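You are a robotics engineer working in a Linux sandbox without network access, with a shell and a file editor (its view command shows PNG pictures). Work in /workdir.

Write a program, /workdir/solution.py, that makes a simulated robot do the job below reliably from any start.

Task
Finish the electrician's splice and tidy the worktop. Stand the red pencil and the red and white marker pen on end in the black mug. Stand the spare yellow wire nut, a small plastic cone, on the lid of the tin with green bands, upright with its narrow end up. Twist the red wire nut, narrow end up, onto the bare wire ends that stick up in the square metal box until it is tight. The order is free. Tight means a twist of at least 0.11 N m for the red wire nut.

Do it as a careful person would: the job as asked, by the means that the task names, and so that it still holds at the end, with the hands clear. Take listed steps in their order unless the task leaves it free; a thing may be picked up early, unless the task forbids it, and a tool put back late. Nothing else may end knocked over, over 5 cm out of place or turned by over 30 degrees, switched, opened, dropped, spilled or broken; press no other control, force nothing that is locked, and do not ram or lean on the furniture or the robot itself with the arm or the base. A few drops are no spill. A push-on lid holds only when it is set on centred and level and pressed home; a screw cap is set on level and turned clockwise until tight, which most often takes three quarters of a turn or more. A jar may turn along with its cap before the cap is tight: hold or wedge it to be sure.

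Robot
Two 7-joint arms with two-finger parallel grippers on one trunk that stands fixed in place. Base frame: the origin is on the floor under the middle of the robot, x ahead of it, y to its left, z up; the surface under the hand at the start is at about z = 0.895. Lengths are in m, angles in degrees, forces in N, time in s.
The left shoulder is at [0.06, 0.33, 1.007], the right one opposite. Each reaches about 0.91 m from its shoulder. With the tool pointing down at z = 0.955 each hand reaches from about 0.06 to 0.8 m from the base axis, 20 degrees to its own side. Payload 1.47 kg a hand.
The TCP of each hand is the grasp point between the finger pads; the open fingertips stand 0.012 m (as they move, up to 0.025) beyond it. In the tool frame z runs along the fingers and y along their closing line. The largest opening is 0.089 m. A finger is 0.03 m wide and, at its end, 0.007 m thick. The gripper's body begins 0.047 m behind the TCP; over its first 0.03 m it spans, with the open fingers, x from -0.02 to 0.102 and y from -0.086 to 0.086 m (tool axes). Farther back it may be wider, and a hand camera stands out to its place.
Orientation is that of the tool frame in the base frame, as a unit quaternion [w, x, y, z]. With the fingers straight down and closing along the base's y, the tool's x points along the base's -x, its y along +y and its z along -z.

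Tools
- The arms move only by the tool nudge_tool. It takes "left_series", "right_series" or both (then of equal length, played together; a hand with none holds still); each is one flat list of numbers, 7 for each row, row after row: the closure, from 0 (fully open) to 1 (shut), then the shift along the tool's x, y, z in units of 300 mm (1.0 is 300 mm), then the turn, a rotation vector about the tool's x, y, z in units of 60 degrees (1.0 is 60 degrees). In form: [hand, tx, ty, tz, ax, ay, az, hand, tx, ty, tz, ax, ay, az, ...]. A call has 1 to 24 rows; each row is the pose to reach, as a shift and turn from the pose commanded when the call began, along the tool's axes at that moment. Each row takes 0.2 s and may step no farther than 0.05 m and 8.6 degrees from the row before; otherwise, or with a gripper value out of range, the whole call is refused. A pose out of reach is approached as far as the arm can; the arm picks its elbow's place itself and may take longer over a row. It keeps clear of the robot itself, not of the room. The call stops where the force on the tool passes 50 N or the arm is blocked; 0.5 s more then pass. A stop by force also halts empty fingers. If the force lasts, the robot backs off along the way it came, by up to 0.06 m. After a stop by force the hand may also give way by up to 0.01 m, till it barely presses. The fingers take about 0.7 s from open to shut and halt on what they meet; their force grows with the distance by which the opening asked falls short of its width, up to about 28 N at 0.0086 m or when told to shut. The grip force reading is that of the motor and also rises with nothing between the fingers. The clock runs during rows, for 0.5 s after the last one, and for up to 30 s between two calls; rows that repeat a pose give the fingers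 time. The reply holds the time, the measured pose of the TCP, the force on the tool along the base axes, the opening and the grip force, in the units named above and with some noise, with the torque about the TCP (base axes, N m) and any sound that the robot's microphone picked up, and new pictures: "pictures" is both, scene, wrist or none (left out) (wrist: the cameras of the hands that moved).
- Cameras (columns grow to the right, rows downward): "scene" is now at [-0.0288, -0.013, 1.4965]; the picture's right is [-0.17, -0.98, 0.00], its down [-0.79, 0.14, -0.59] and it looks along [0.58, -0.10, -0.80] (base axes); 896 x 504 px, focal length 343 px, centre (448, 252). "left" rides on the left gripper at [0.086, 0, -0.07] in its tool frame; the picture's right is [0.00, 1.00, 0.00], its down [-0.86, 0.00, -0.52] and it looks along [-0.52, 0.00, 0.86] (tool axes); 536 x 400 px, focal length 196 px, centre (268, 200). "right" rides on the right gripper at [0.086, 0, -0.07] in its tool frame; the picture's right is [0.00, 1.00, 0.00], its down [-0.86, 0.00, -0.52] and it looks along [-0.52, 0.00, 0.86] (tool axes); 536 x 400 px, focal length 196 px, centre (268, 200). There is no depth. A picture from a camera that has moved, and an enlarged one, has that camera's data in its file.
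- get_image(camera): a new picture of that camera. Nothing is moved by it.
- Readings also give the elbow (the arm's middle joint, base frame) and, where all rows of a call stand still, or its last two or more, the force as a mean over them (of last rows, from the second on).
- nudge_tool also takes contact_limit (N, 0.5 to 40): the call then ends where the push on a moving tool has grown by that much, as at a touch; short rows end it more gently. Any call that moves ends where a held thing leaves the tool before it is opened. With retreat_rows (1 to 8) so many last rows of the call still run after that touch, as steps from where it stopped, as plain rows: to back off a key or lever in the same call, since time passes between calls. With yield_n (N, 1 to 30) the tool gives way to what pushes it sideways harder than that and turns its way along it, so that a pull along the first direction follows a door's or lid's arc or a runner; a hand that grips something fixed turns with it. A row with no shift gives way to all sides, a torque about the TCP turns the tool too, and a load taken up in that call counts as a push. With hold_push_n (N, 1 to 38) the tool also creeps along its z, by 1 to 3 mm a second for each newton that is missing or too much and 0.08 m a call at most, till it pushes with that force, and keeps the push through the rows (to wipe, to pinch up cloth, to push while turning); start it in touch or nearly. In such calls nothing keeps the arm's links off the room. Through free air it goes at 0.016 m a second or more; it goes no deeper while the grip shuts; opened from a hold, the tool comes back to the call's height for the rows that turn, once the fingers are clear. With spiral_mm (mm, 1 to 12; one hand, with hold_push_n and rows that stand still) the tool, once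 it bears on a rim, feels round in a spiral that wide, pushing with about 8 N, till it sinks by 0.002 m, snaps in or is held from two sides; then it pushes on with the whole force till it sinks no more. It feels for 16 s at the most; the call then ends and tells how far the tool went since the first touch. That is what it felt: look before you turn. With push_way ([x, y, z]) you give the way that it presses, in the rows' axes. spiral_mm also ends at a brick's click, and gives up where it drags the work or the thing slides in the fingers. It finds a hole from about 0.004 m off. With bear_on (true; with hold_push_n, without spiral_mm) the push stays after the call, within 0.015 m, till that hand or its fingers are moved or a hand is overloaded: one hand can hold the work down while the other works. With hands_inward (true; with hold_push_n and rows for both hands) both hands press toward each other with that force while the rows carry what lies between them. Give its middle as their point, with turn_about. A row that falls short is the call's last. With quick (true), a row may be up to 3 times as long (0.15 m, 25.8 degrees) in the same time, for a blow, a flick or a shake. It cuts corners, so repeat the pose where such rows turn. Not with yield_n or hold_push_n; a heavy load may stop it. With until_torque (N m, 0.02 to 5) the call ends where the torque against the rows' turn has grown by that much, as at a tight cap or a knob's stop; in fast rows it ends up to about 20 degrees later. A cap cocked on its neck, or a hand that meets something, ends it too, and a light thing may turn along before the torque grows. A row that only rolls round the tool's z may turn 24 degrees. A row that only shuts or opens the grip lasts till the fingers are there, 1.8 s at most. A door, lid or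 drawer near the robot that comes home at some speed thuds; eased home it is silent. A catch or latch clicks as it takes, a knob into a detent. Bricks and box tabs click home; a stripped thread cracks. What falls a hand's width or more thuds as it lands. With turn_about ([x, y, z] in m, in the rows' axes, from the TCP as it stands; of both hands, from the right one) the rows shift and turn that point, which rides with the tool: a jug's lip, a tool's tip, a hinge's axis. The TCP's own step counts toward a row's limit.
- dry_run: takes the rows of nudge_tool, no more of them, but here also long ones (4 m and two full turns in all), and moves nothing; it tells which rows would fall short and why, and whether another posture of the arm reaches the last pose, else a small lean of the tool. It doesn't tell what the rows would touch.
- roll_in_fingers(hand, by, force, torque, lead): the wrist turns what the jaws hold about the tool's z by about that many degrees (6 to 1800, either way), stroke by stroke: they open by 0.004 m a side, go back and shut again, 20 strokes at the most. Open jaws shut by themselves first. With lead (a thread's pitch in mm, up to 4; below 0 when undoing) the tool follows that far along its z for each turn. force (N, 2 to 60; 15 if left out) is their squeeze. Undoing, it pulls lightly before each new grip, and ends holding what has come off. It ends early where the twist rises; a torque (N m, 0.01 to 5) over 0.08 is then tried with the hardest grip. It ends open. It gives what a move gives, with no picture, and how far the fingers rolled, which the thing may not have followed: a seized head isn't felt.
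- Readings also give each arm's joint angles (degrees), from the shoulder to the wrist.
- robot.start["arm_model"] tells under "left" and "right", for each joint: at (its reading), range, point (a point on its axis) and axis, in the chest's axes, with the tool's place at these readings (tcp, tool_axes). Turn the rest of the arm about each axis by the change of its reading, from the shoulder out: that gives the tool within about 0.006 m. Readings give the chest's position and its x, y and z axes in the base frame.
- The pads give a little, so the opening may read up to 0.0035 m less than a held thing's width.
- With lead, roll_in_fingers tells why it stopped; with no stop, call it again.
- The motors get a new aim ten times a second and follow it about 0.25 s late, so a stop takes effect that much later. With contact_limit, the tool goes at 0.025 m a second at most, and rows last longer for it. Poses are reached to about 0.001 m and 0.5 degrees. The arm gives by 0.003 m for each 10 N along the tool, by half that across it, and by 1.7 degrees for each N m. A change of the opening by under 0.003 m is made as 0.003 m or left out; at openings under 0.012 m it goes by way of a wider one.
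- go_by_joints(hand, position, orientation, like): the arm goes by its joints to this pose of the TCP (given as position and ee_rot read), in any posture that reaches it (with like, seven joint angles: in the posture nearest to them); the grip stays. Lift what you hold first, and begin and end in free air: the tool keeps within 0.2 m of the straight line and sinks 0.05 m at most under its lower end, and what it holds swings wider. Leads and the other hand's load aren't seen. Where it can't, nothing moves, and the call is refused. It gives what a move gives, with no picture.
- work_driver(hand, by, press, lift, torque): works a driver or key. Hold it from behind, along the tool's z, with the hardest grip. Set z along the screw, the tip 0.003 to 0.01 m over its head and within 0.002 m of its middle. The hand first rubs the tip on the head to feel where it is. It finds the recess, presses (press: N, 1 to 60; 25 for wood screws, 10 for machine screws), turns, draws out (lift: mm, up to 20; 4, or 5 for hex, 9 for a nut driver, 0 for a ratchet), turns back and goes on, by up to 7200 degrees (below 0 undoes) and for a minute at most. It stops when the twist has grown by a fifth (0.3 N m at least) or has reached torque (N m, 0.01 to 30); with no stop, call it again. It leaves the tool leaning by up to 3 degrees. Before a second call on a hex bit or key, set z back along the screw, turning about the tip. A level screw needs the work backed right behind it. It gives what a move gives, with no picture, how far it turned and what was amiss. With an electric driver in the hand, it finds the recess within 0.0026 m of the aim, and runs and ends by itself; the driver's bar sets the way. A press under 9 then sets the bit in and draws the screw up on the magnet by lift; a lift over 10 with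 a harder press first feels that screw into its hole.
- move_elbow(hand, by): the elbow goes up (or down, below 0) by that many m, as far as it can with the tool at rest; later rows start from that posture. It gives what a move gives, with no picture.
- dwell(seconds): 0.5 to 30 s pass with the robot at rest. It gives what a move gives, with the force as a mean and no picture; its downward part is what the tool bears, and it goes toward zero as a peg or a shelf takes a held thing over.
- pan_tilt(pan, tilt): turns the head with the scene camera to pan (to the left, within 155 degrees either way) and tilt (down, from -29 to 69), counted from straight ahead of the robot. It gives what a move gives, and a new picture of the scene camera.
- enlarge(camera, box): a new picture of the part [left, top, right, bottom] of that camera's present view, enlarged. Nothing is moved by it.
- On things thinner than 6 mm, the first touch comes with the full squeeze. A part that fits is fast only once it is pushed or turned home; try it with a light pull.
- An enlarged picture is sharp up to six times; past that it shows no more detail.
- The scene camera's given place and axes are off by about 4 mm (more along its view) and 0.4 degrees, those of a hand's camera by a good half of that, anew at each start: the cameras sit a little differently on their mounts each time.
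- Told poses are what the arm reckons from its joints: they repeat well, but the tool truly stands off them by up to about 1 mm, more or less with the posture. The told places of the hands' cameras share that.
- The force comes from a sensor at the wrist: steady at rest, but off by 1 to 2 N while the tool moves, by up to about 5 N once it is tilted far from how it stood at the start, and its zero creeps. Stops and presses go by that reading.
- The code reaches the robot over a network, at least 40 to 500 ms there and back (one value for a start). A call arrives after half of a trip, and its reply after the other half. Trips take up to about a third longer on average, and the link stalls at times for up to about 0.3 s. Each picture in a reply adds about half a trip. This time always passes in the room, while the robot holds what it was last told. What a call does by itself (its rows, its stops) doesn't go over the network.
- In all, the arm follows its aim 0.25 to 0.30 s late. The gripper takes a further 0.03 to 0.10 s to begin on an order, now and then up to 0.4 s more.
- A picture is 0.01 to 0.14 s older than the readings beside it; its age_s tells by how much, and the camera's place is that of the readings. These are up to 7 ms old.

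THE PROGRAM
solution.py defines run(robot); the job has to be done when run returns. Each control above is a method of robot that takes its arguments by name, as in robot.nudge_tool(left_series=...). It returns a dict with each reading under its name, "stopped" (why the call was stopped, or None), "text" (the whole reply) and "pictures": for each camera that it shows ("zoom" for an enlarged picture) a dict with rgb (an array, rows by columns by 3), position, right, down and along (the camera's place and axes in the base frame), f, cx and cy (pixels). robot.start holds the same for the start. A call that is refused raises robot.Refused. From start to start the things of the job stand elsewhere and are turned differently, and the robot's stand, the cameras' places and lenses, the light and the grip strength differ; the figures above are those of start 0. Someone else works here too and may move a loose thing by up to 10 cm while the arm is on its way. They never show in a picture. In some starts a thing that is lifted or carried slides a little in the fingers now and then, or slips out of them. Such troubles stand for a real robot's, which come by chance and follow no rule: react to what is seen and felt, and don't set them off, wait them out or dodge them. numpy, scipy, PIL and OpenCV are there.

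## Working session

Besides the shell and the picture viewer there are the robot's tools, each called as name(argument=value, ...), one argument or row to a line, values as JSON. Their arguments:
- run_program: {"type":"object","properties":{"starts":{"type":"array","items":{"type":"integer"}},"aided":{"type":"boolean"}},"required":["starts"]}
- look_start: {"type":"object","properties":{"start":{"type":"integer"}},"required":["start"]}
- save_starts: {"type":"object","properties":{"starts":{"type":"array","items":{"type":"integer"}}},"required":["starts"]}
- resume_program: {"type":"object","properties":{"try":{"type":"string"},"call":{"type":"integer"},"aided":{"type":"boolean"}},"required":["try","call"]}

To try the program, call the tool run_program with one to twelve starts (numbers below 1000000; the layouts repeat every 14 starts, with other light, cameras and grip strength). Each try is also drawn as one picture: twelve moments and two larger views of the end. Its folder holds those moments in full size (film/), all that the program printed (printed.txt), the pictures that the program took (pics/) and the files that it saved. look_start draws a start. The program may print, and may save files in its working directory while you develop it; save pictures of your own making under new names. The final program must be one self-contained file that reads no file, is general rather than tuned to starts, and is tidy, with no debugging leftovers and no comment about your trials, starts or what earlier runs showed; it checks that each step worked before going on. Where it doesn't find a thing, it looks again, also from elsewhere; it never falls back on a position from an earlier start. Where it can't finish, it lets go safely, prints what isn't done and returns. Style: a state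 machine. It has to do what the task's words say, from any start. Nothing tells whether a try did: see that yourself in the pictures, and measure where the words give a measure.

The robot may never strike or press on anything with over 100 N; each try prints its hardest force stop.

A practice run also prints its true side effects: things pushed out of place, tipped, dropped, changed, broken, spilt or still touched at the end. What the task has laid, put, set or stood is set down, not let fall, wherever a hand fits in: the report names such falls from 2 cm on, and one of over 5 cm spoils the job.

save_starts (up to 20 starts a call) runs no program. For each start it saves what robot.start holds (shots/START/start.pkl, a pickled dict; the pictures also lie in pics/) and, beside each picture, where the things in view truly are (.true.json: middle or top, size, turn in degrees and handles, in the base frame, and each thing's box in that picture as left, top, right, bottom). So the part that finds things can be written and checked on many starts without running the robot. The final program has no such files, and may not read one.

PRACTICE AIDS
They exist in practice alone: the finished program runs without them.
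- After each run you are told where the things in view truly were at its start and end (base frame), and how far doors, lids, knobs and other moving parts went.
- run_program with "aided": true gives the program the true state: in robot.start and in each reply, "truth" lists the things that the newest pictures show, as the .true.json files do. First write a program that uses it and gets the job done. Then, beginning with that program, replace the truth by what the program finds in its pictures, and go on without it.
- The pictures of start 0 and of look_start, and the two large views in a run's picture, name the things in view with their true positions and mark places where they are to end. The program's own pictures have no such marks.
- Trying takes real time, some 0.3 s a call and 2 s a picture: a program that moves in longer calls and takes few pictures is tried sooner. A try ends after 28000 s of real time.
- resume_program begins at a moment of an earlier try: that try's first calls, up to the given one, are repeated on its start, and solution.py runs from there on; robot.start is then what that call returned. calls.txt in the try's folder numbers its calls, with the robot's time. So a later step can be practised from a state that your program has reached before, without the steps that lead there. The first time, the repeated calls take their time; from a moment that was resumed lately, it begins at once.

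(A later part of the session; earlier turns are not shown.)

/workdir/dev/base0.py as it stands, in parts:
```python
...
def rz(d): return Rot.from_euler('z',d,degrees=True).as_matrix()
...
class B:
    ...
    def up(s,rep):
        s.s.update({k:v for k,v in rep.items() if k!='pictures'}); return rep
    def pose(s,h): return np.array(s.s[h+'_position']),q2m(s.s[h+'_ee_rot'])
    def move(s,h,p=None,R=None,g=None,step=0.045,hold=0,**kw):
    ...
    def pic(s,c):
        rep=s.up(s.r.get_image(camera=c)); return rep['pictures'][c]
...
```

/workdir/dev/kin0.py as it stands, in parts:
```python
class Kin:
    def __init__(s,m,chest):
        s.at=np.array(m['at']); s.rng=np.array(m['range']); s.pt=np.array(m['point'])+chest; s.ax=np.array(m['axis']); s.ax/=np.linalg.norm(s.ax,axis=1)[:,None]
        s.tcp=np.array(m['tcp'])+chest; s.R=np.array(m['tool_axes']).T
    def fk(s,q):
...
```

View /workdir/v/a.png

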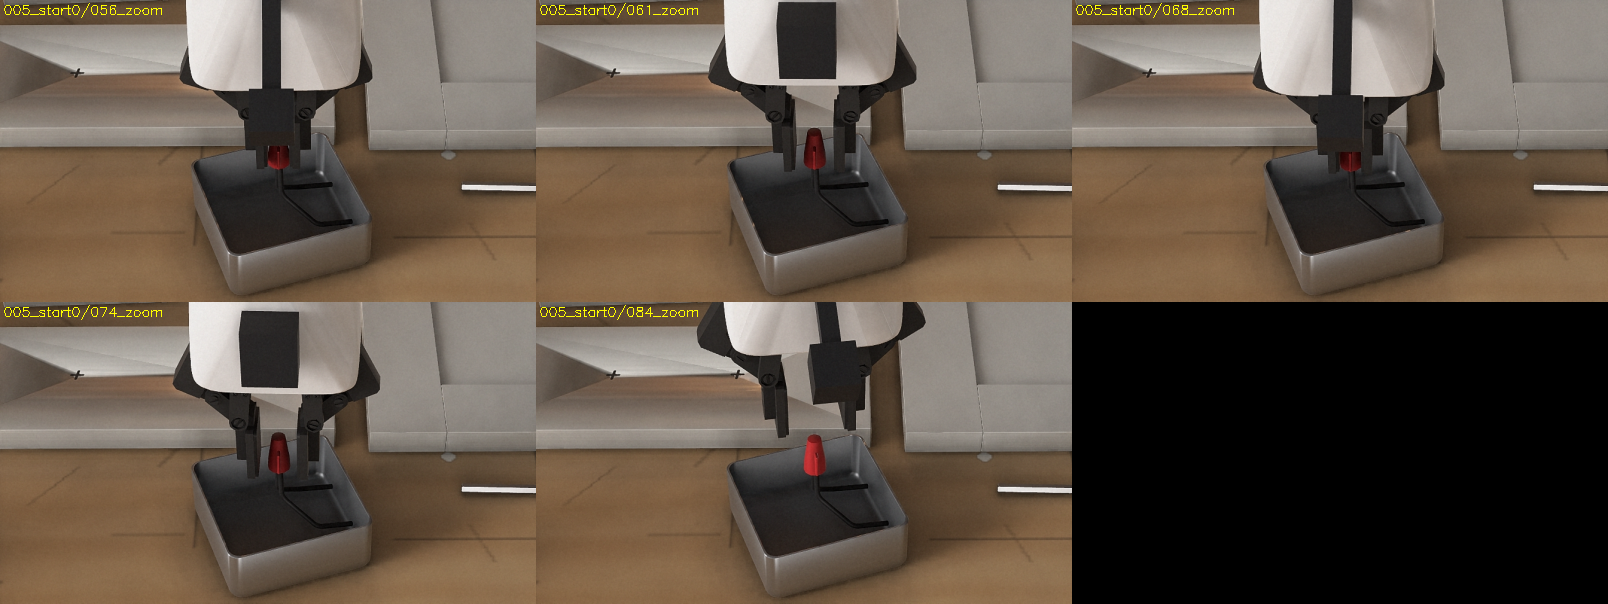

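```bash
cd /workdir; tail -12 runs/005_start0/calls.txt; cat dev/base0.py dev/kin0.py > solution.py; cat >> solution.py <<'EOF'
def run(robot):
    np.set_printoptions(precision=4,suppress=True,linewidth=200)
    b=B(robot); h='left'; b.g[h]=1.0
    def show(tag,h='left'): print(tag,b.s['t'],b.s[h+'_position'][2],b.s[h+'_joint angles'][-1],b.s[h+'_contact_force'],b.s[h+'_torque'],b.s[h+'_width'],b.s['stopped'],[l for l in b.s['text'].split('\n') if 'sound' in l or 'heard' in l or 'crack' in l],[(t['centre'][2],t['yaw']) for t in b.s.get('truth',[]) if t['name'] in('red wire nut','junction box')])
    sc=b.pic('scene'); w=[0.593,0.02]
    for i in range(40):
        if b.s[h+'_joint angles'][-1]<-150:
            b.move(h,g=0.72,hold=3); show('open')
            p,R=b.pose(h); b.move(h,p,R@rz(-120),hold=2); b.move(h,p,R@rz(-120),hold=2)
            b.move(h,g=1,hold=3); show('shut')
        r=b.up(robot.nudge_tool(left_series=[1,0,0,0.00005/0.3,0,0,4/60]*5)); show('turn')
EOF
```

```text
55 84.4 s nudge_tool
56 87.4 s nudge_tool
57 90.8 s nudge_tool
58 90.9 s enlarge
59 92.6 s nudge_tool
60 95.8 s nudge_tool
61 99.1 s nudge_tool
62 101.7 s nudge_tool
63 103.3 s dwell
64 104.9 s nudge_tool
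65 106.5 s nudge_tool
66 106.6 s enlarge
```

resume_program(
  try="005_start0",
  call=61,
  aided=true,
)

```text
start 0: the program ran to its end; ended at 173 s after 45 calls; force stops 0; side effects: splice box was pushed out of place; wire nut is still touched; picture: runs/006_start0/film.png
truly, at the start (base frame, m): pencil middle [0.384, -0.253, 0.899], turned -108.0 degrees; mug2 top [0.496, 0.421, 0.902], turned 103.0 degrees; marker pen middle [0.456, 0.223, 0.904], turned 70.0 degrees; yellow wire nut middle [0.51, -0.395, 0.908], turned -92.0 degrees; enamel tin middle [0.63, -0.475, 0.955], turned -28.0 degrees; junction box middle [0.593, 0.02, 0.925], turned -161.0 degrees; red wire nut middle [0.47, 0.05, 0.908], turned 180.0 degrees
truly, at the end (base frame, m): pencil middle [0.384, -0.253, 0.899], turned -108.0 degrees; mug2 top [0.496, 0.421, 0.902], turned 103.0 degrees; marker pen middle [0.456, 0.223, 0.904], turned 70.0 degrees; yellow wire nut middle [0.51, -0.395, 0.908], turned -92.0 degrees; enamel tin middle [0.63, -0.475, 0.955], turned -28.0 degrees; junction box middle [0.593, 0.019, 0.925], turned 114.0 degrees; red wire nut middle [0.593, 0.019, 0.97], turned -86.0 degrees; long driver bit middle [0.635, -0.15, 0.898], turned -92.0 degrees; drawer front middle [0.75, 0.13, 0.904], turned -90.0 degrees; hinged door blank middle [0.822, -0.195, 0.912], turned -90.0 degrees; brass knob middle [0.65, -0.33, 0.91], turned 180.0 degrees; false drawer front middle [0.93, 0.13, 0.904], turned -87.0 degrees; flat battery middle [0.71, 0.37, 0.918], turned -160.0 degrees; spare mug middle [0.492, 0.438, 0.942], turned 103.0 degrees; outlet tester middle [0.87, 0.35, 0.92], turned -170.0 degrees; peninsula end upper drawer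 middle [0.576, 0.4, 0.764], slid to 0.0 (shut 0.0, open 0.434)
truly, parts that move: peninsula end upper drawer slides from 0 (shut) to 434 (open) mm: 0 at the start, 0 to 0 on the way, 0 at the end
, (0.97, -5.0)]
turn 137.5 0.9823 -40.4 [0.0, 0.4, -0.2] [-0.03, 0.05, 0.05] 0.0156 None [] [(0.925, -169.0), (0.97, -8.0)]
turn 139.2 0.9823 -44.0 [-0.5, 0.1, 0.0] [-0.04, 0.0, 0.08] 0.0156 None [] [(0.925, -171.0), (0.97, -11.0)]
turn 140.8 0.9823 -47.9 [-0.5, 0.7, -0.2] [0.0, -0.03, 0.06] 0.0156 None [] [(0.925, -175.0), (0.97, -14.0)]
turn 142.4 0.9823 -51.8 [-0.1, 0.6, -0.2] [-0.01, -0.06, 0.05] 0.0156 None [] [(0.925, -178.0), (0.97, -18.0)]
turn 144.0 0.9823 -55.3 [-0.3, 0.2, 0.0] [0.03, -0.01, 0.06] 0.0156 None [] [(0.925, 178.0), (0.97, -21.0)]
turn 145.7 0.9823 -59.2 [-0.1, 0.1, -0.3] [-0.01, 0.02, 0.12] 0.0152 None [] [(0.925, 175.0), (0.97, -24.0)]
turn 147.3 0.9823 -62.9 [-0.1, 0.4, 2.3] [-0.05, -0.02, 0.08] 0.0152 None [] [(0.925, 172.0), (0.97, -27.0)]
turn 148.9 0.9823 -66.9 [-0.6, 0.8, 2.5] [-0.07, -0.03, 0.12] 0.0152 None [] [(0.925, 169.0), (0.97, -31.0)]
turn 150.6 0.9823 -71.0 [0.2, 0.5, 2.6] [-0.07, 0.05, 0.09] 0.0152 None [] [(0.925, 165.0), (0.97, -34.0)]
turn 152.2 0.9823 -74.5 [0.5, 0.1, 2.5] [-0.06, 0.02, 0.14] 0.0152 None [] [(0.925, 162.0), (0.97, -38.0)]
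turn 153.8 0.9824 -78.4 [0.2, 0.9, 3.2] [-0.12, 0.02, 0.17] 0.0152 None [] [(0.925, 158.0), (0.97, -41.0)]
turn 155.5 0.9825 -82.1 [0.0, 0.0, 3.1] [-0.13, 0.04, 0.18] 0.0152 None [] [(0.925, 154.0), (0.97, -45.0)]
turn 157.1 0.9825 -86.1 [0.4, 0.2, 3.3] [-0.05, 0.02, 0.09] 0.0152 None [] [(0.925, 151.0), (0.97, -48.0)]
turn 158.7 0.9825 -90.0 [0.0, -0.1, 3.2] [-0.03, 0.07, 0.13] 0.0152 None [] [(0.925, 147.0), (0.97, -52.0)]
turn 160.4 0.9825 -93.5 [0.8, -0.1, 4.2] [-0.07, 0.03, 0.15] 0.0152 None [] [(0.925, 144.0), (0.97, -55.0)]
turn 162.0 0.9826 -97.3 [0.0, 0.1, 4.3] [-0.05, 0.1, 0.17] 0.0156 None [] [(0.925, 141.0), (0.97, -59.0)]
turn 163.6 0.9826 -100.7 [-0.2, 0.4, 4.4] [-0.05, 0.04, 0.26] 0.0156 None [] [(0.925, 137.0), (0.97, -62.0)]
turn 165.2 0.9826 -104.9 [-0.4, -0.5, 4.6] [0.0, 0.04, 0.27] 0.0156 None [] [(0.925, 133.0), (0.97, -67.0)]
turn 166.9 0.9826 -108.8 [-0.5, 0.3, 4.4] [0.02, 0.04, 0.16] 0.0156 None [] [(0.925, 128.0), (0.97, -71.0)]
turn 168.5 0.9825 -112.5 [-0.3, 0.4, 4.3] [-0.05, 0.01, 0.19] 0.0156 None [] [(0.925, 125.0), (0.97, -75.0)]
turn 170.1 0.9825 -116.1 [-0.3, 0.1, 4.1] [0.03, 0.03, 0.24] 0.0156 None [] [(0.925, 121.0), (0.97, -78.0)]
turn 171.8 0.9823 -120.0 [0.2, 0.2, 4.0] [0.0, 0.04, 0.11] 0.0156 None [] [(0.925, 117.0), (0.97, -82.0)]
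turn 173.4 0.9824 -123.8 [0.5, -0.9, 4.3] [0.04, 0.08, 0.08] 0.0156 None [] [(0.925, 114.0), (0.97, -86.0)]
```

```bash
cd /workdir; cut -c1-200 runs/006_start0/printed.txt
```

```text
turn 100.8 0.9831 -90.4 [-1.0, 0.4, 3.9] [0.04, 0.12, 0.02] 0.0152 None [] [(0.925, -161.0), (0.971, 54.0)]
turn 102.5 0.983 -94.1 [-1.0, 1.0, 4.1] [0.02, 0.1, 0.01] 0.0152 None [] [(0.925, -161.0), (0.971, 50.0)]
turn 104.1 0.983 -97.8 [-1.5, 1.0, 5.2] [0.06, 0.09, 0.0] 0.0152 None [] [(0.925, -161.0), (0.971, 46.0)]
turn 105.7 0.9829 -101.6 [-1.2, 1.0, 5.3] [0.02, 0.15, 0.02] 0.0152 None [] [(0.925, -161.0), (0.97, 42.0)]
turn 107.4 0.9829 -105.5 [-1.4, 0.7, 5.5] [0.04, 0.13, 0.01] 0.0152 None [] [(0.925, -161.0), (0.97, 38.0)]
turn 109.0 0.9828 -109.5 [-1.7, 1.0, 5.4] [0.01, 0.08, 0.02] 0.0152 None [] [(0.925, -161.0), (0.97, 34.0)]
turn 110.6 0.9828 -113.0 [-1.3, 1.2, 5.3] [0.03, 0.11, 0.01] 0.0152 None [] [(0.925, -161.0), (0.97, 30.0)]
turn 112.3 0.9827 -116.9 [0.8, -0.2, 4.9] [0.06, 0.07, 0.03] 0.0152 None [] [(0.925, -161.0), (0.97, 26.0)]
turn 113.9 0.9827 -120.8 [-1.5, 0.9, 5.3] [0.01, 0.11, 0.07] 0.0152 None [] [(0.925, -161.0), (0.97, 22.0)]
turn 115.5 0.9826 -124.3 [-1.3, 1.3, 5.1] [0.0, 0.09, 0.08] 0.0152 None [] [(0.925, -161.0), (0.97, 18.0)]
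turn 117.2 0.9826 -128.1 [-1.5, 0.9, 5.0] [0.03, 0.1, 0.09] 0.0152 None [] [(0.925, -161.0), (0.97, 15.0)]
turn 118.8 0.9825 -131.7 [0.1, 0.5, 4.5] [-0.04, -0.02, 0.08] 0.0152 None [] [(0.925, -161.0), (0.97, 12.0)]
turn 120.4 0.9825 -135.7 [0.8, 0.2, 4.5] [0.02, 0.08, 0.11] 0.0152 None [] [(0.925, -161.0), (0.97, 8.0)]
turn 122.0 0.9824 -139.5 [0.1, 0.6, 4.7] [-0.02, 0.01, 0.13] 0.0156 None [] [(0.925, -162.0), (0.97, 5.0)]
turn 123.7 0.9824 -143.3 [-1.8, 1.4, 5.0] [-0.08, 0.08, 0.04] 0.0156 None [] [(0.925, -162.0), (0.97, 1.0)]
turn 125.3 0.9824 -146.8 [0.1, 0.4, 5.0] [-0.09, 0.09, 0.12] 0.0156 None [] [(0.925, -162.0), (0.97, -1.0)]
turn 126.9 0.9824 -150.8 [1.9, -0.2, 4.7] [-0.04, 0.13, 0.17] 0.0156 None [] [(0.925, -166.0), (0.97, -5.0)]
open 129.0 0.9825 -150.7 [0.0, 0.3, -0.1] [-0.04, 0.02, 0.0] 0.0251 None [] [(0.925, -166.0), (0.97, -5.0)]
shut 135.9 0.9823 -36.5 [-0.1, 0.2, -0.3] [-0.03, -0.02, -0.02] 0.0156 None [] [(0.925, -166.0), (0.97, -5.0)]
turn 137.5 0.9823 -40.4 [0.0, 0.4, -0.2] [-0.03, 0.05, 0.05] 0.0156 None [] [(0.925, -169.0), (0.97, -8.0)]
turn 139.2 0.9823 -44.0 [-0.5, 0.1, 0.0] [-0.04, 0.0, 0.08] 0.0156 None [] [(0.925, -171.0), (0.97, -11.0)]
turn 140.8 0.9823 -47.9 [-0.5, 0.7, -0.2] [0.0, -0.03, 0.06] 0.0156 None [] [(0.925, -175.0), (0.97, -14.0)]
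turn 142.4 0.9823 -51.8 [-0.1, 0.6, -0.2] [-0.01, -0.06, 0.05] 0.0156 None [] [(0.925, -178.0), (0.97, -18.0)]
turn 144.0 0.9823 -55.3 [-0.3, 0.2, 0.0] [0.03, -0.01, 0.06] 0.0156 None [] [(0.925, 178.0), (0.97, -21.0)]
turn 145.7 0.9823 -59.2 [-0.1, 0.1, -0.3] [-0.01, 0.02, 0.12] 0.0152 None [] [(0.925, 175.0), (0.97, -24.0)]
turn 147.3 0.9823 -62.9 [-0.1, 0.4, 2.3] [-0.05, -0.02, 0.08] 0.0152 None [] [(0.925, 172.0), (0.97, -27.0)]
turn 148.9 0.9823 -66.9 [-0.6, 0.8, 2.5] [-0.07, -0.03, 0.12] 0.0152 None [] [(0.925, 169.0), (0.97, -31.0)]
turn 150.6 0.9823 -71.0 [0.2, 0.5, 2.6] [-0.07, 0.05, 0.09] 0.0152 None [] [(0.925, 165.0), (0.97, -34.0)]
turn 152.2 0.9823 -74.5 [0.5, 0.1, 2.5] [-0.06, 0.02, 0.14] 0.0152 None [] [(0.925, 162.0), (0.97, -38.0)]
turn 153.8 0.9824 -78.4 [0.2, 0.9, 3.2] [-0.12, 0.02, 0.17] 0.0152 None [] [(0.925, 158.0), (0.97, -41.0)]
turn 155.5 0.9825 -82.1 [0.0, 0.0, 3.1] [-0.13, 0.04, 0.18] 0.0152 None [] [(0.925, 154.0), (0.97, -45.0)]
turn 157.1 0.9825 -86.1 [0.4, 0.2, 3.3] [-0.05, 0.02, 0.09] 0.0152 None [] [(0.925, 151.0), (0.97, -48.0)]
turn 158.7 0.9825 -90.0 [0.0, -0.1, 3.2] [-0.03, 0.07, 0.13] 0.0152 None [] [(0.925, 147.0), (0.97, -52.0)]
turn 160.4 0.9825 -93.5 [0.8, -0.1, 4.2] [-0.07, 0.03, 0.15] 0.0152 None [] [(0.925, 144.0), (0.97, -55.0)]
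turn 162.0 0.9826 -97.3 [0.0, 0.1, 4.3] [-0.05, 0.1, 0.17] 0.0156 None [] [(0.925, 141.0), (0.97, -59.0)]
turn 163.6 0.9826 -100.7 [-0.2, 0.4, 4.4] [-0.05, 0.04, 0.26] 0.0156 None [] [(0.925, 137.0), (0.97, -62.0)]
turn 165.2 0.9826 -104.9 [-0.4, -0.5, 4.6] [0.0, 0.04, 0.27] 0.0156 None [] [(0.925, 133.0), (0.97, -67.0)]
turn 166.9 0.9826 -108.8 [-0.5, 0.3, 4.4] [0.02, 0.04, 0.16] 0.0156 None [] [(0.925, 128.0), (0.97, -71.0)]
turn 168.5 0.9825 -112.5 [-0.3, 0.4, 4.3] [-0.05, 0.01, 0.19] 0.0156 None [] [(0.925, 125.0), (0.97, -75.0)]
turn 170.1 0.9825 -116.1 [-0.3, 0.1, 4.1] [0.03, 0.03, 0.24] 0.0156 None [] [(0.925, 121.0), (0.97, -78.0)]
turn 171.8 0.9823 -120.0 [0.2, 0.2, 4.0] [0.0, 0.04, 0.11] 0.0156 None [] [(0.925, 117.0), (0.97, -82.0)]
turn 173.4 0.9824 -123.8 [0.5, -0.9, 4.3] [0.04, 0.08, 0.08] 0.0156 None [] [(0.925, 114.0), (0.97, -86.0)]
```

```bash
cd /workdir; cat dev/base0.py dev/kin0.py > solution.py; cat >> solution.py <<'EOF'
def run(robot):
    np.set_printoptions(precision=4,suppress=True,linewidth=200)
    b=B(robot); h='left'; b.g[h]=1.0
    def show(tag,h='left'): print(tag,b.s[h+'_position'][2],b.s[h+'_joint angles'][-1],b.s[h+'_contact_force'][2],b.s[h+'_torque'][2],b.s[h+'_width'],b.s['stopped'],[l for l in b.s['text'].split('\n') if 'sound' in l or 'heard' in l or 'crack' in l],[(t['centre'][2],t['yaw']) for t in b.s.get('truth',[]) if t['name'] in('red wire nut','junction box')])
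    sc=b.pic('scene'); w=[0.593,0.02]
    b.move(h,g=0.72,hold=3); show('open')
    p,R=b.pose(h); p[2]+=0.004; b.move(h,p,R@rz(-120),hold=2); b.move(h,p,R@rz(-120),hold=2)
    b.move(h,g=1,hold=3); show('shut')
    r=b.up(robot.nudge_tool(left_series=[1,0,0,0,0,0,0]*10,hold_push_n=18)); show('push')
    r=b.up(robot.nudge_tool(left_series=sum([[1,0,0,0,0,0,k*4/60] for k in range(1,7)],[]),hold_push_n=18)); show('turn')
    for i in range(22):
        r=b.up(robot.nudge_tool(left_series=[1,0,0,0,0,0,5/60]*5,hold_push_n=18)); show('turn')
        if i%4==3: b.up(robot.dwell(seconds=1)); show('  dwell')
EOF
```

```text
(no output)
```

resume_program(
  try="005_start0",
  call=61,
  aided=true,
)

```text
start 0: the program ran to its end; ended at 157 s after 34 calls; force stops 0; side effects: wire nut is still touched; picture: runs/007_start0/film.png
truly, at the start (base frame, m): pencil middle [0.384, -0.253, 0.899], turned -108.0 degrees; mug2 top [0.496, 0.421, 0.902], turned 103.0 degrees; marker pen middle [0.456, 0.223, 0.904], turned 70.0 degrees; yellow wire nut middle [0.51, -0.395, 0.908], turned -92.0 degrees; enamel tin middle [0.63, -0.475, 0.955], turned -28.0 degrees; junction box middle [0.593, 0.02, 0.925], turned -161.0 degrees; red wire nut middle [0.47, 0.05, 0.908], turned 180.0 degrees
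truly, at the end (base frame, m): pencil middle [0.384, -0.253, 0.899], turned -108.0 degrees; mug2 top [0.496, 0.421, 0.902], turned 103.0 degrees; marker pen middle [0.456, 0.223, 0.904], turned 70.0 degrees; yellow wire nut middle [0.51, -0.395, 0.908], turned -92.0 degrees; enamel tin middle [0.63, -0.475, 0.955], turned -28.0 degrees; junction box middle [0.594, 0.019, 0.925], turned -162.0 degrees; red wire nut middle [0.594, 0.019, 0.97], turned -1.0 degrees; long driver bit middle [0.635, -0.15, 0.898], turned -92.0 degrees; drawer front middle [0.75, 0.13, 0.904], turned -90.0 degrees; hinged door blank middle [0.822, -0.195, 0.912], turned -90.0 degrees; flat battery release tab middle [0.717, 0.341, 0.918], slid to -0.0 (shut 0.0, open 0.002); brass knob middle [0.65, -0.33, 0.91], turned 180.0 degrees; false drawer front middle [0.93, 0.13, 0.904], turned -87.0 degrees; flat battery middle [0.71, 0.37, 0.918], turned -160.0 degrees; spare mug middle [0.492, 0.438, 0.942], turned 103.0 degrees; outlet tester middle [0.87, 0.35, 0.92], turned -170.0 degrees
truly, parts that move: flat battery release tab slides from 0 (shut) to 2 (open) mm: -0 at the start, -0 to -0 on the way, -0 at the end; peninsula end upper drawer slides from 0 (shut) to 434 (open) mm: 0 at the start, 0 to 0 on the way, 0 at the end
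open 0.9832 -86.4 0.0 0.0 0.0251 None [] [(0.925, -161.0), (0.971, 59.0)]
shut 0.9864 28.0 -0.1 -0.01 0.016 None [] [(0.925, -161.0), (0.971, 59.0)]
push 0.9864 28.1 17.8 0.01 0.016 None [] [(0.925, -161.0), (0.971, 58.0)]
turn 0.9861 5.4 18.2 0.01 0.016 None [] [(0.925, -161.0), (0.97, 35.0)]
turn 0.9861 0.6 19.2 0.01 0.016 None [] [(0.925, -161.0), (0.97, 31.0)]
turn 0.986 -4.2 17.5 0.01 0.0156 None [] [(0.925, -161.0), (0.97, 26.0)]
turn 0.9856 -8.6 17.5 -0.02 0.0156 None [] [(0.925, -161.0), (0.97, 21.0)]
turn 0.9855 -13.6 18.7 0.11 0.0156 None [] [(0.925, -161.0), (0.97, 17.0)]
  dwell 0.9855 -13.6 18.4 0.1 0.0156 None [] [(0.925, -161.0), (0.97, 17.0)]
turn 0.9853 -18.3 18.0 -0.02 0.0156 None [] [(0.925, -161.0), (0.97, 16.0)]
turn 0.9852 -22.9 16.8 0.1 0.0156 None [] [(0.925, -161.0), (0.97, 13.0)]
turn 0.9855 -27.7 18.4 0.16 0.0152 None [] [(0.925, -161.0), (0.97, 9.0)]
turn 0.9854 -32.4 18.8 0.17 0.0152 None [] [(0.925, -161.0), (0.97, 5.0)]
  dwell 0.9854 -32.5 18.6 0.16 0.0152 None [] [(0.925, -161.0), (0.97, 5.0)]
turn 0.9854 -37.2 17.2 0.17 0.0152 None [] [(0.925, -161.0), (0.97, 1.0)]
turn 0.9853 -41.8 17.7 0.18 0.0156 None [] [(0.925, -161.0), (0.97, -1.0)]
turn 0.9847 -46.6 17.7 0.24 0.0156 None [] [(0.925, -161.0), (0.97, -1.0)]
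turn 0.9842 -51.6 18.4 0.16 0.016 None [] [(0.925, -161.0), (0.97, -1.0)]
  dwell 0.9842 -51.7 18.1 0.05 0.016 None [] [(0.925, -161.0), (0.97, 0.0)]
turn 0.9838 -56.3 18.6 0.12 0.016 None [] [(0.925, -161.0), (0.97, -1.0)]
turn 0.9834 -61.0 18.4 0.09 0.016 None [] [(0.925, -161.0), (0.97, 0.0)]
turn 0.9832 -65.7 17.3 0.08 0.0156 None [] [(0.925, -161.0), (0.97, 0.0)]
turn 0.9829 -70.7 17.4 0.07 0.0152 None [] [(0.925, -161.0), (0.97, 0.0)]
  dwell 0.9829 -70.9 17.3 -0.02 0.0152 None [] [(0.925, -161.0), (0.97, 0.0)]
turn 0.9827 -75.3 17.9 0.27 0.0152 None [] [(0.925, -161.0), (0.97, -1.0)]
turn 0.9825 -79.7 18.8 0.29 0.0156 None [] [(0.925, -162.0), (0.97, -2.0)]
turn 0.9821 -84.7 17.9 0.18 0.016 None [] [(0.925, -162.0), (0.97, -2.0)]
turn 0.9817 -89.5 17.8 0.19 0.016 None [] [(0.925, -162.0), (0.97, -2.0)]
  dwell 0.9817 -89.6 17.9 0.09 0.016 None [] [(0.925, -162.0), (0.97, -1.0)]
turn 0.9814 -94.3 18.0 0.1 0.016 None [] [(0.925, -162.0), (0.97, -1.0)]
turn 0.9809 -99.0 17.7 0.02 0.0156 None [] [(0.925, -162.0), (0.97, -1.0)]
```

```bash
cd /workdir; cat > dev/p1_geometry.py <<'EOF'
import itertools
from dataclasses import dataclass, field, replace

import cv2
import numpy as np
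from scipy.optimize import least_squares, minimize
from scipy.spatial.transform import Rotation

# Sizes in metres, angles in degrees.
TABLE = 0.895
NUT_HEIGHT, NUT_BASE, NUT_TOP = 0.026, 0.0074, 0.0042
MUG_HEIGHT, MUG_RADIUS, MUG_BORE, MUG_FLOOR = 0.095, 0.039, 0.034, 0.007
TIN_HEIGHT, TIN_RADIUS = 0.120, 0.054
BOX_HEIGHT, BOX_HALF = 0.040, 0.050
WIRE_HEIGHT, WIRE_BARE, WIRE_RADIUS = 0.073, 0.012, 0.002
PENS = {"marker": (0.135, 0.009), "pencil": (0.172, 0.0038)}  # length, radius
NUTS = ("red nut", "yellow nut")
FULL_OPENING = 0.089
FINGER_HALF = 0.015
HANDS = ("left", "right")
UP = np.array([0.0, 0.0, 1.0])


# ----------------------------------------------------------------- geometry

def unit(v):
    return v / np.linalg.norm(v, axis=-1, keepdims=True)


def wrap(angle):
    return (angle + 180.0) % 360.0 - 180.0


def heading(angle):
    """Level unit vectors for angles counted from the base's x axis."""
    a = np.radians(angle)
    return np.stack([np.cos(a), np.sin(a), np.zeros_like(a)], -1)


def bearing(v):
    return np.degrees(np.arctan2(v[..., 1], v[..., 0]))


def level(v):
    return np.asarray(v) * [1.0, 1.0, 0.0]


def at_height(point, z):
    return np.array([point[0], point[1], z])


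def turn(axis, radians):
    return Rotation.from_rotvec(np.multiply.outer(radians, axis)).as_matrix()


def grid(*axes):
    return np.array(list(itertools.product(*axes)), float)


def segment_distance(points, a, b):
    along = np.clip((points - a) @ (b - a) / ((b - a) @ (b - a)), 0, 1)
    return np.linalg.norm(points - a - along[..., None] * (b - a), axis=-1)


@dataclass
class Pose:
    """A tool pose with a level closing line.

    yaw is the bearing of the camera's side of the hand; tilt swings the fingers
    from straight down toward that side.
    """
    position: np.ndarray
    yaw: float
    tilt: float = 0.0

    @property
    def axes(self):
        side, t = heading(self.yaw), np.radians(self.tilt)
        x, z = side * np.cos(t) + UP * np.sin(t), side * np.sin(t) - UP * np.cos(t)
        return np.stack([x, np.cross(z, x), z], 1)

    def shifted(self, shift):
        return replace(self, position=self.position + shift)

    def to_base(self, points):
        return self.position + np.asarray(points) @ self.axes.T

    def to_tool(self, points):
        return (np.asarray(points) - self.position) @ self.axes


@dataclass
class Thing:
    """A thing in the base frame: its middle, and its long axis or, for the mug and box, its turn."""
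    name: str
    centre: np.ndarray
    axis: np.ndarray = field(default_factory=UP.copy)
    yaw: float = 0.0
    score: float = 0.0

    @property
    def length(self):
        return PENS[self.name][0] if self.name in PENS else NUT_HEIGHT

    @property
    def radius(self):
        return PENS[self.name][1] if self.name in PENS else NUT_BASE

    @property
    def ends(self):
        return self.centre + np.outer([-0.5, 0.5], self.axis) * self.length

    @property
    def upright(self):
        return self.axis[2] > 0.9

    def distance(self, points):
        """How far points are from the thing's surface; below zero inside."""
        d = points - self.centre
        radial, z = np.hypot(d[..., 0], d[..., 1]), points[..., 2] - TABLE

        def solid(aside, above):
            return np.minimum(np.maximum(aside, above), 0) + np.hypot(np.maximum(aside, 0), np.maximum(above, 0))

        if self.name == "tin":
            return solid(radial - TIN_RADIUS, z - TIN_HEIGHT)
        if self.name == "mug":
            u, v = d @ heading(self.yaw), d @ heading(self.yaw + 90)
            handle = solid(np.maximum(abs(u - 0.057) - 0.021, abs(v) - 0.009), z - MUG_HEIGHT + 0.005)
            return np.minimum(solid(abs(radial - (MUG_RADIUS + MUG_BORE) / 2) - (MUG_RADIUS - MUG_BORE) / 2, z - MUG_HEIGHT), handle)
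        if self.name == "box":
            square = np.maximum(abs(d @ heading(self.yaw)), abs(d @ heading(self.yaw + 90)))
            walls = solid(abs(square - BOX_HALF + 0.001) - 0.001, z - BOX_HEIGHT)
            return np.minimum(walls, solid(radial - 0.005, z - WIRE_HEIGHT))
        return segment_distance(points, *self.ends) - self.radius


def finger_reach(opening):
    """How far the fingertips stand beyond the TCP."""
    return float(np.interp(opening, [0, 0.018, 0.027, 0.044, 0.062, FULL_OPENING],
                           [0.0244, 0.0252, 0.0251, 0.0237, 0.0206, 0.012]))


def hand_points(opening):
    """Points on the hand in the tool frame: those of the finger ends, and those of the rest."""
    tip, half, xs = finger_reach(opening), opening / 2, [-FINGER_HALF, 0, FINGER_HALF]

    def both(y):
        return [-y, y]

    fingers = np.vstack([grid(xs, both(half) + both(half + 0.007), [tip, tip - 0.009]),
                         grid(xs, both(half + 0.013), [tip - 0.018, tip - 0.03])])
    rest = [grid(xs, both(half + 0.02), [tip - 0.038, tip - 0.05]),
            grid(xs, both(0.04 + 0.4 * opening), [-0.036]),
            grid([-0.02, 0.02], both(0.058 + 0.32 * opening), [-0.047, -0.062, -0.077]),
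            grid([-0.022, 0, 0.022], np.linspace(-0.05, 0.05, 7), [-0.047]),
            grid([0.07, 0.086, 0.102], [-0.017, 0, 0.017], [-0.049, -0.07, -0.095]),
            grid([0.05, 0.07], [0], [-0.08, -0.11, -0.14])]
    for z, x in ((-0.065, 0.028), (-0.085, 0.033), (-0.11, 0.038), (-0.14, 0.04)):
        rest += [grid(both(x), np.linspace(-0.045, 0.045, 5), [z]), grid([0], both(0.055), [z])]
    for z in (-0.17, -0.2, -0.23, -0.26):
        rest.append(heading(np.arange(0, 360, 45.0)) * 0.047 + UP * z)
    return fingers, np.vstack(rest)


class Kinematics:
    """Forward and closed-form inverse kinematics of one arm, from the robot's own model."""

    def __init__(self, model, chest):
        self.at, self.limits = np.array(model["at"]), np.array(model["range"])
        self.points, self.axes = np.array(model["point"]) + chest, unit(np.array(model["axis"]))
        self.tcp, self.tool = np.array(model["tcp"]) + chest, np.array(model["tool_axes"]).T
        tcp, tool, points, axes = self.forward(np.zeros(7))
        self.shoulder, self.tool_zero, self.sense = points[1], np.round(tool), np.round(axes.sum(1))
        self.upper, self.fore, self.hand = np.diff([points[1], points[3], points[4], tcp], axis=0) * [1, 0, 1]

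    def forward(self, joints):
        """TCP, tool axes, and a point and the axis of each joint."""
        turns = Rotation.from_rotvec(self.axes * np.radians(joints - self.at)[:, None]).as_matrix()
        rot, shift, points, axes = np.eye(3), np.zeros(3), [], []
        for point, axis, step in zip(self.points, self.axes, turns):
            points.append(rot @ point + shift)
            axes.append(rot @ axis)
            shift, rot = shift + rot @ (point - step @ point), rot @ step
        return rot @ self.tcp + shift, rot @ self.tool, np.array(points), np.array(axes)

    def links(self, joints):
        """Points along the middle of the upper arm, forearm and wrist."""
        p = self.forward(np.asarray(joints, float))[2]
        return np.vstack([np.linspace(p[1], p[2], 6), np.linspace(p[3], p[4], 8), np.linspace(p[4], p[6], 3)])

    def solutions(self, pose):
        """All postures for a pose, over a sweep of the last joint."""
        y_axis = [0, 1.0, 0]
        q7 = np.radians(np.arange(-168.0, 169.0, 3.0))
        wrist = pose.axes @ self.tool_zero.T @ turn(UP, -q7)
        span = pose.position - wrist @ self.hand - self.shoulder
        upper, fore = np.linalg.norm(self.upper), np.linalg.norm(self.fore)
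        bend = ((span ** 2).sum(1) - upper ** 2 - fore ** 2) / (2 * upper * fore)
        q4 = (np.arccos(np.clip(bend, -1, 1)) + np.arctan2(self.upper[0], self.upper[2])
              - np.arctan2(self.fore[0], self.fore[2]))
        elbow = turn(y_axis, q4)
        own_span, own_fore, span = unit(self.upper + elbow @ self.fore), elbow[:, :, 2], unit(span)
        a, b = (wrist[:, :, 0] * span).sum(1), (wrist[:, :, 2] * span).sum(1)
        cone = (own_span * own_fore).sum(1) / np.hypot(a, b)
        keep = (abs(bend) < 0.9999) & (abs(cone) < 1)
        q7, wrist, span, q4, elbow, own_span, own_fore, a, b, cone = (
            v[keep] for v in (q7, wrist, span, q4, elbow, own_span, own_fore, a, b, cone))

        def frame(u, v):
            normal = unit(np.cross(u, v))
            return np.stack([u, normal, np.cross(u, normal)], 2)

        found = []
        for side in (1, -1):
            t = np.arctan2(a, b) + side * np.arccos(cone)
            forearm = wrist[:, :, 0] * np.sin(t)[:, None] + wrist[:, :, 2] * np.cos(t)[:, None]
            arm = frame(span, forearm) @ frame(own_span, own_fore).transpose(0, 2, 1)
            rest = (arm @ elbow).transpose(0, 2, 1) @ wrist
            q5, q6 = np.arctan2(-rest[:, 0, 1], rest[:, 1, 1]), np.arctan2(-rest[:, 2, 0], rest[:, 2, 2])
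            for flip in (1, -1):
                q1 = np.arctan2(flip * arm[:, 1, 2], flip * arm[:, 0, 2])
                q2 = flip * np.arccos(np.clip(arm[:, 2, 2], -1, 1))
                q3 = np.arctan2(flip * arm[:, 2, 1], -flip * arm[:, 2, 0])
                found.append(np.stack([q1, q2, q3, q4, q5, q6, q7], 1))
        joints = np.degrees(np.vstack(found)) * self.sense
        return joints[((joints > self.limits[:, 0] + 4) & (joints < self.limits[:, 1] - 4)).all(1)]

    def posture(self, pose):
        """The easiest elbow-up posture for a pose and its strain; None and infinity if out of reach."""
        q = self.solutions(pose)
        q = q[(abs(q[:, 2]) < 60) & (abs(q[:, 4]) < 125) & (q[:, 5] > 12) & (q[:, 3] > 33) & (q[:, 3] < 150)]
        if not len(q):
            return None, np.inf
        strain = ((q[:, 2] / 45) ** 2 + (q[:, 4] / 100) ** 4 + (q[:, 6] / 160) ** 6
                  + np.maximum(0, (58 - q[:, 3]) / 15) ** 2 + np.maximum(0, (35 - q[:, 5]) / 20) ** 2
                  + np.maximum(0, (q[:, 5] - 140) / 25) ** 2)
        return q[np.argmin(strain)], float(strain.min())

    def twist(self, pose):
        """The hand's turn from the middle of its range, where the camera faces away from the shoulder."""
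        return wrap(pose.yaw - bearing(pose.position - self.shoulder))

    def pose_at(self, position, twist, tilt=0.0):
        position = np.asarray(position, float)
        return Pose(position, bearing(position - self.shoulder) + twist, tilt)
EOF
cat > dev/t_reach.py <<'EOF'
import pickle,json,time
exec(open('/workdir/dev/p1_geometry.py').read())
np.set_printoptions(precision=3,suppress=True,linewidth=200)
s=pickle.load(open('/workdir/shots/0/start.pkl','rb'))
K={h:Kinematics(s['arm_model'][h],np.array(s['chest position'])) for h in HANDS}
k=K['left']
print(k.twist(Pose(np.array(s['left_position']),180)), s['left_joint angles'])
for t in (0,30,-20,-40,-50,60):
  for z in (0.92,1.05,1.2):
    row=[]
    for tw in (0,45,90,135,155):
        r=0.3;last=None
        for r in np.arange(0.35,0.95,0.01):
            q,c=k.posture(k.pose_at(k.shoulder*[1,1,0]+[r,0,z],tw,t))
            if c<3: last=r
        row.append(last)
    print(t,z,[None if r is None else round(float(r),2) for r in row])
t=time.time()
for i in range(100): k.posture(k.pose_at([0.5,0.2,1.0],30,10))
print((time.time()-t)/100)
EOF
python3 dev/t_reach.py
```

```text
-135.28826371543323 [39.3, -13.9, 4.1, 83.7, 1.1, 110.2, -136.4]
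0 0.92 [0.7, 0.7, 0.7, 0.7, 0.7]
0 1.05 [0.65, 0.65, 0.65, 0.65, 0.65]
0 1.2 [0.54, 0.54, 0.54, 0.54, 0.54]
30 0.92 [0.82, 0.79, 0.69, 0.6, 0.57]
30 1.05 [0.79, 0.75, 0.65, 0.55, 0.52]
30 1.2 [0.72, 0.67, 0.56, 0.45, 0.42]
-20 0.92 [0.61, 0.63, 0.7, 0.76, 0.78]
-20 1.05 [0.55, 0.58, 0.65, 0.72, 0.74]
-20 1.2 [0.45, 0.48, 0.55, 0.63, 0.65]
-40 0.92 [0.52, 0.57, 0.69, 0.81, 0.84]
-40 1.05 [0.48, 0.53, 0.65, 0.78, 0.81]
-40 1.2 [0.38, 0.43, 0.57, 0.71, 0.75]
-50 0.92 [0.49, 0.54, 0.68, 0.83, 0.86]
-50 1.05 [0.45, 0.51, 0.65, 0.81, 0.84]
-50 1.2 [0.35, 0.42, 0.58, 0.74, 0.79]
60 0.92 [0.85, 0.84, 0.68, 0.52, 0.48]
60 1.05 [0.88, 0.83, 0.66, 0.49, 0.44]
60 1.2 [0.84, 0.77, 0.59, 0.42, 0.37]
0.00041720867156982424
```

```bash
cd /workdir; cat > dev/p3_motion.py <<'EOF'


# ------------------------------------------------------------------- motion

class Trouble(Exception):
    """A step did not work out."""


class Link:
    """Passes calls to the robot and keeps its newest readings."""

    def __init__(self, robot):
        self.robot, self.readings = robot, dict(robot.start)

    def call(self, name, **arguments):
        try:
            reply = getattr(self.robot, name)(**arguments)
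        except self.robot.Refused as refusal:
            raise Trouble(f"{name} was refused: {refusal}") from refusal
        self.readings.update(reply)
        return reply


class Arm:
    """One arm: its readings, and the ways in which the job moves it."""

    ROWS, ROW_SHIFT, ROW_TURN = 24, 0.3, 60.0
    STEP, TURN_STEP, CALL_TURN = 0.04, 7.0, 100.0

    def __init__(self, link, side):
        self.link, self.side = link, side
        self.model = Kinematics(link.readings["arm_model"][side], np.array(link.readings["chest position"]))
        self.closure = float(np.clip(1 - self.width / FULL_OPENING, 0, 1))
        self.load = None

    def read(self, name):
        return np.array(self.link.readings[f"{self.side}_{name}"], float)

    @property
    def width(self):
        return float(self.read("width"))

    @property
    def axes(self):
        return Rotation.from_quat(np.roll(self.read("ee_rot"), -1)).as_matrix()

    @property
    def pose(self):
        x, y, z = self.axes.T
        return Pose(self.read("position"), float(bearing(y)) + 90.0, float(np.degrees(np.arctan2(x[2], -z[2]))))

    def between(self, a, b, step=STEP):
        """Poses from a to b, turning the way that keeps the last joint within its range."""
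        twists = self.model.twist(a), self.model.twist(b)
        swing = wrap(bearing(b.position - self.model.shoulder) - bearing(a.position - self.model.shoulder))
        yaw = twists[1] - twists[0] + swing
        if abs(wrap(yaw)) < 20 and min(map(abs, twists)) > 160:
            yaw = wrap(yaw)
        count = max(np.linalg.norm(b.position - a.position) / step, np.hypot(yaw, b.tilt - a.tilt) / self.TURN_STEP)
        return [Pose(a.position + (b.position - a.position) * s, a.yaw + yaw * s, a.tilt + (b.tilt - a.tilt) * s)
                for s in np.linspace(0, 1, int(count) + 2)[1:]]

    def rows(self, rows, **options):
        """Plays rows of shift and turn along the tool's axes; returns why it stopped, if it did."""
        series = [float(v) for shift, spin in rows
                  for v in (self.closure, *np.divide(shift, self.ROW_SHIFT), *np.divide(spin, self.ROW_TURN))]
        return self.link.call("nudge_tool", **{f"{self.side}_series": series}, **options)["stopped"]

    def play(self, poses, **options):
        """Goes through closely spaced poses; returns why it stopped, if it did."""
        poses = list(poses)
        while poses:
            position, axes, rows = self.read("position"), self.axes, []
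            while poses and len(rows) < self.ROWS:
                spin = Rotation.from_matrix(axes.T @ poses[0].axes).as_rotvec(degrees=True)
                if rows and np.linalg.norm(spin) > self.CALL_TURN:
                    break
                rows.append((axes.T @ (poses.pop(0).position - position), spin))
            stopped = self.rows(rows, **options)
            if stopped:
                return stopped
            if poses:
                poses = self.between(self.pose, poses[0]) + poses[1:]
        return None

    def miss(self, pose):
        """The distance and the angle by which the tool is off a pose."""
        return (np.linalg.norm(self.read("position") - pose.position),
                np.degrees(Rotation.from_matrix(self.axes.T @ pose.axes).magnitude()))

    def move(self, *goals, step=STEP, within=0.003):
        """Goes in straight lines through the goals and checks that it arrives."""
        stops = [self.pose, *goals]
        poses = [p for a, b in zip(stops, stops[1:]) for p in self.between(a, b, step)]
        for _ in range(4):
            stopped = self.play(poses + [goals[-1]] * 2)
            if stopped:
                raise Trouble(f"the {self.side} hand was stopped: {stopped}")
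            distance, angle = self.miss(goals[-1])
            if distance < within and angle < 500 * within:
                return
            poses = self.between(self.pose, goals[-1], step)
        if distance > max(within, 0.002) or angle > 2:
            raise Trouble(f"the {self.side} hand fell {distance * 1000:.0f} mm and {angle:.0f} degrees short")

    def feel(self, shift, force=2.0, step=0.002):
        """Creeps along a shift until it touches something; tells whether it did."""
        return bool(self.play(self.between(self.pose, self.pose.shifted(shift), step), contact_limit=force))

    def open_to(self, opening):
        self.closure = float(np.clip(1 - opening / FULL_OPENING, 0, 1))
        self.rows([(np.zeros(3), np.zeros(3))] * 2)

    def ease_posture(self):
        """Brings the elbow back to its easiest place when it has wandered off."""
        pose = self.pose
        easy, _ = self.model.posture(pose)
        if easy is not None and abs(easy - self.read("joint angles")).max() > 45:
            self.go_by_joints(pose, easy)

    def go_by_joints(self, pose, joints):
        quaternion = np.roll(Rotation.from_matrix(pose.axes).as_quat(), 1)
        stopped = self.link.call("go_by_joints", hand=self.side, position=pose.position.tolist(),
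                                 orientation=quaternion.tolist(), like=joints.tolist())["stopped"]
        if stopped:
            raise Trouble(f"the {self.side} arm was stopped: {stopped}")


# ----------------------------------------------------------------- planning

@dataclass
class Grasp:
    """Where the hand shuts on a thing, and the thing's middle and upper end in the tool frame."""
    name: str
    pose: Pose
    opening: float
    centre: np.ndarray
    axis: np.ndarray
    cost: float = 0.0

    def carried(self, pose):
        return Thing(self.name, pose.to_base(self.centre), pose.axes @ self.axis)

    @property
    def foot(self):
        """The end on which the thing is to stand, in the tool frame."""
        return self.centre - self.axis * Thing(self.name, self.centre).length / 2

    def standing(self, foot, yaw, lean=0.0):
        """The tool pose that stands the thing on a point, leaning away from the hand."""
        tilt = np.degrees(np.arctan2(self.axis[0], -self.axis[2]))
        pose = Pose(np.zeros(3), yaw, float(tilt - np.sign(tilt) * lean))
        return pose.shifted(foot - pose.to_base(self.foot))


class Planner:
    """Chooses grasps, places and routes that are in reach and keep clear of the known things."""

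    TRAVEL_HEIGHT = TABLE + 0.175
    LINK_RADIUS = 0.055

    def __init__(self, things):
        self.things = things

    def gap(self, points, skip=()):
        return min([float(t.distance(points).min()) for n, t in self.things.items() if n not in skip], default=1.0)

    def assess(self, arm, pose, opening, skip=(), load=None):
        """The arm's strain in a pose, and the least gap that arm, hand and load leave."""
        joints, strain = arm.model.posture(pose)
        if joints is None:
            return np.inf, 0.0
        fingers, body = (pose.to_base(p) for p in hand_points(opening))
        links = arm.model.links(joints)
        gaps = [self.gap(np.vstack([fingers, body]), skip), body[:, 2].min() - TABLE,
                min(self.gap(links, skip), links[4:, 2].min() - TABLE) - self.LINK_RADIUS]
        if load:
            thing = load.carried(pose)
            points = np.linspace(*thing.ends, 12)
            gaps.append(min(self.gap(points, skip), points[:, 2].min() - TABLE) - thing.radius)
        return strain, min(gaps)

    @staticmethod
    def tightness(gap, wanted=0.025):
        return np.inf if gap < 0.001 else 6 * max(0.0, 1 - gap / wanted) ** 2

    def cost(self, arm, poses, opening, skip):
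        strains, gaps = zip(*(self.assess(arm, pose, opening, skip) for pose in poses))
        return max(strains) + self.tightness(min(gaps))

    def in_reach(self, arm, pose, strain=2.5):
        """The pose, drawn toward the shoulder as far as the arm needs."""
        inward = unit(level(arm.model.shoulder - pose.position))
        options = [pose.shifted(inward * pull) for pull in np.arange(0, 0.3, 0.02)]
        return min(options, key=lambda p: max(arm.model.posture(p)[1], strain))

    def route(self, arm, goal):
        """Stops on a way up, over and down to the goal."""
        start, skip, opening = arm.pose, [arm.load.name] if arm.load else [], arm.width

        def assess(pose):
            return self.assess(arm, pose, opening, skip, arm.load)

        wanted = min(0.04, assess(start)[1] or 0.04, assess(goal)[1]) - 0.002
        lowest = max(self.TRAVEL_HEIGHT, min(start.position[2], goal.position[2]))
        best, best_cost = None, np.inf
        for height, rise in itertools.product(lowest + np.arange(0, 0.2, 0.04), (0.0, 0.05)):
            stops = [start]
            if rise:
                stops.append(self.in_reach(arm, start.shifted(UP * rise)))
            stops += [self.in_reach(arm, replace(p, position=at_height(p.position, max(height, p.position[2]))))
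                      for p in (start, goal)] + [goal]
            strains, gaps = zip(*(assess(p) for a, b in zip(stops, stops[1:]) for p in arm.between(a, b, 0.02)))
            strains, gaps = np.array(strains), np.array(gaps)
            shortfall = max(0.0, wanted - gaps[np.isfinite(strains)].min(initial=1.0))
            cost = 100 * shortfall + 0.3 * np.sum(strains > 12) + height - lowest + rise
            if cost < best_cost and shortfall <= max(wanted, 0.001):
                best, best_cost = stops[1:], cost
            if best_cost < height - lowest + 0.04:
                break
        if best is None:
            raise Trouble(f"no clear way for the {arm.side} hand")
        return best

    @staticmethod
    def pose_over(point, yaw, tilt, opening, depth):
        """The pose that has a point in the middle of the pads' ends, their lowest corner a depth below it."""
        pose, t = Pose(np.zeros(3), yaw, tilt), np.radians(tilt)
        inset = min(depth * np.cos(t), FINGER_HALF) if tilt else depth
        aside = (FINGER_HALF - min((depth - inset * np.cos(t)) / abs(np.sin(t)), FINGER_HALF)) * -np.sign(t) if tilt else 0.0
        if tilt:
            inset = (depth - (FINGER_HALF - abs(aside)) * abs(np.sin(t))) / np.cos(t)
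        return pose.shifted(point - pose.to_base([aside, 0, finger_reach(opening) - inset]))
EOF
```

```text
(no output)
```

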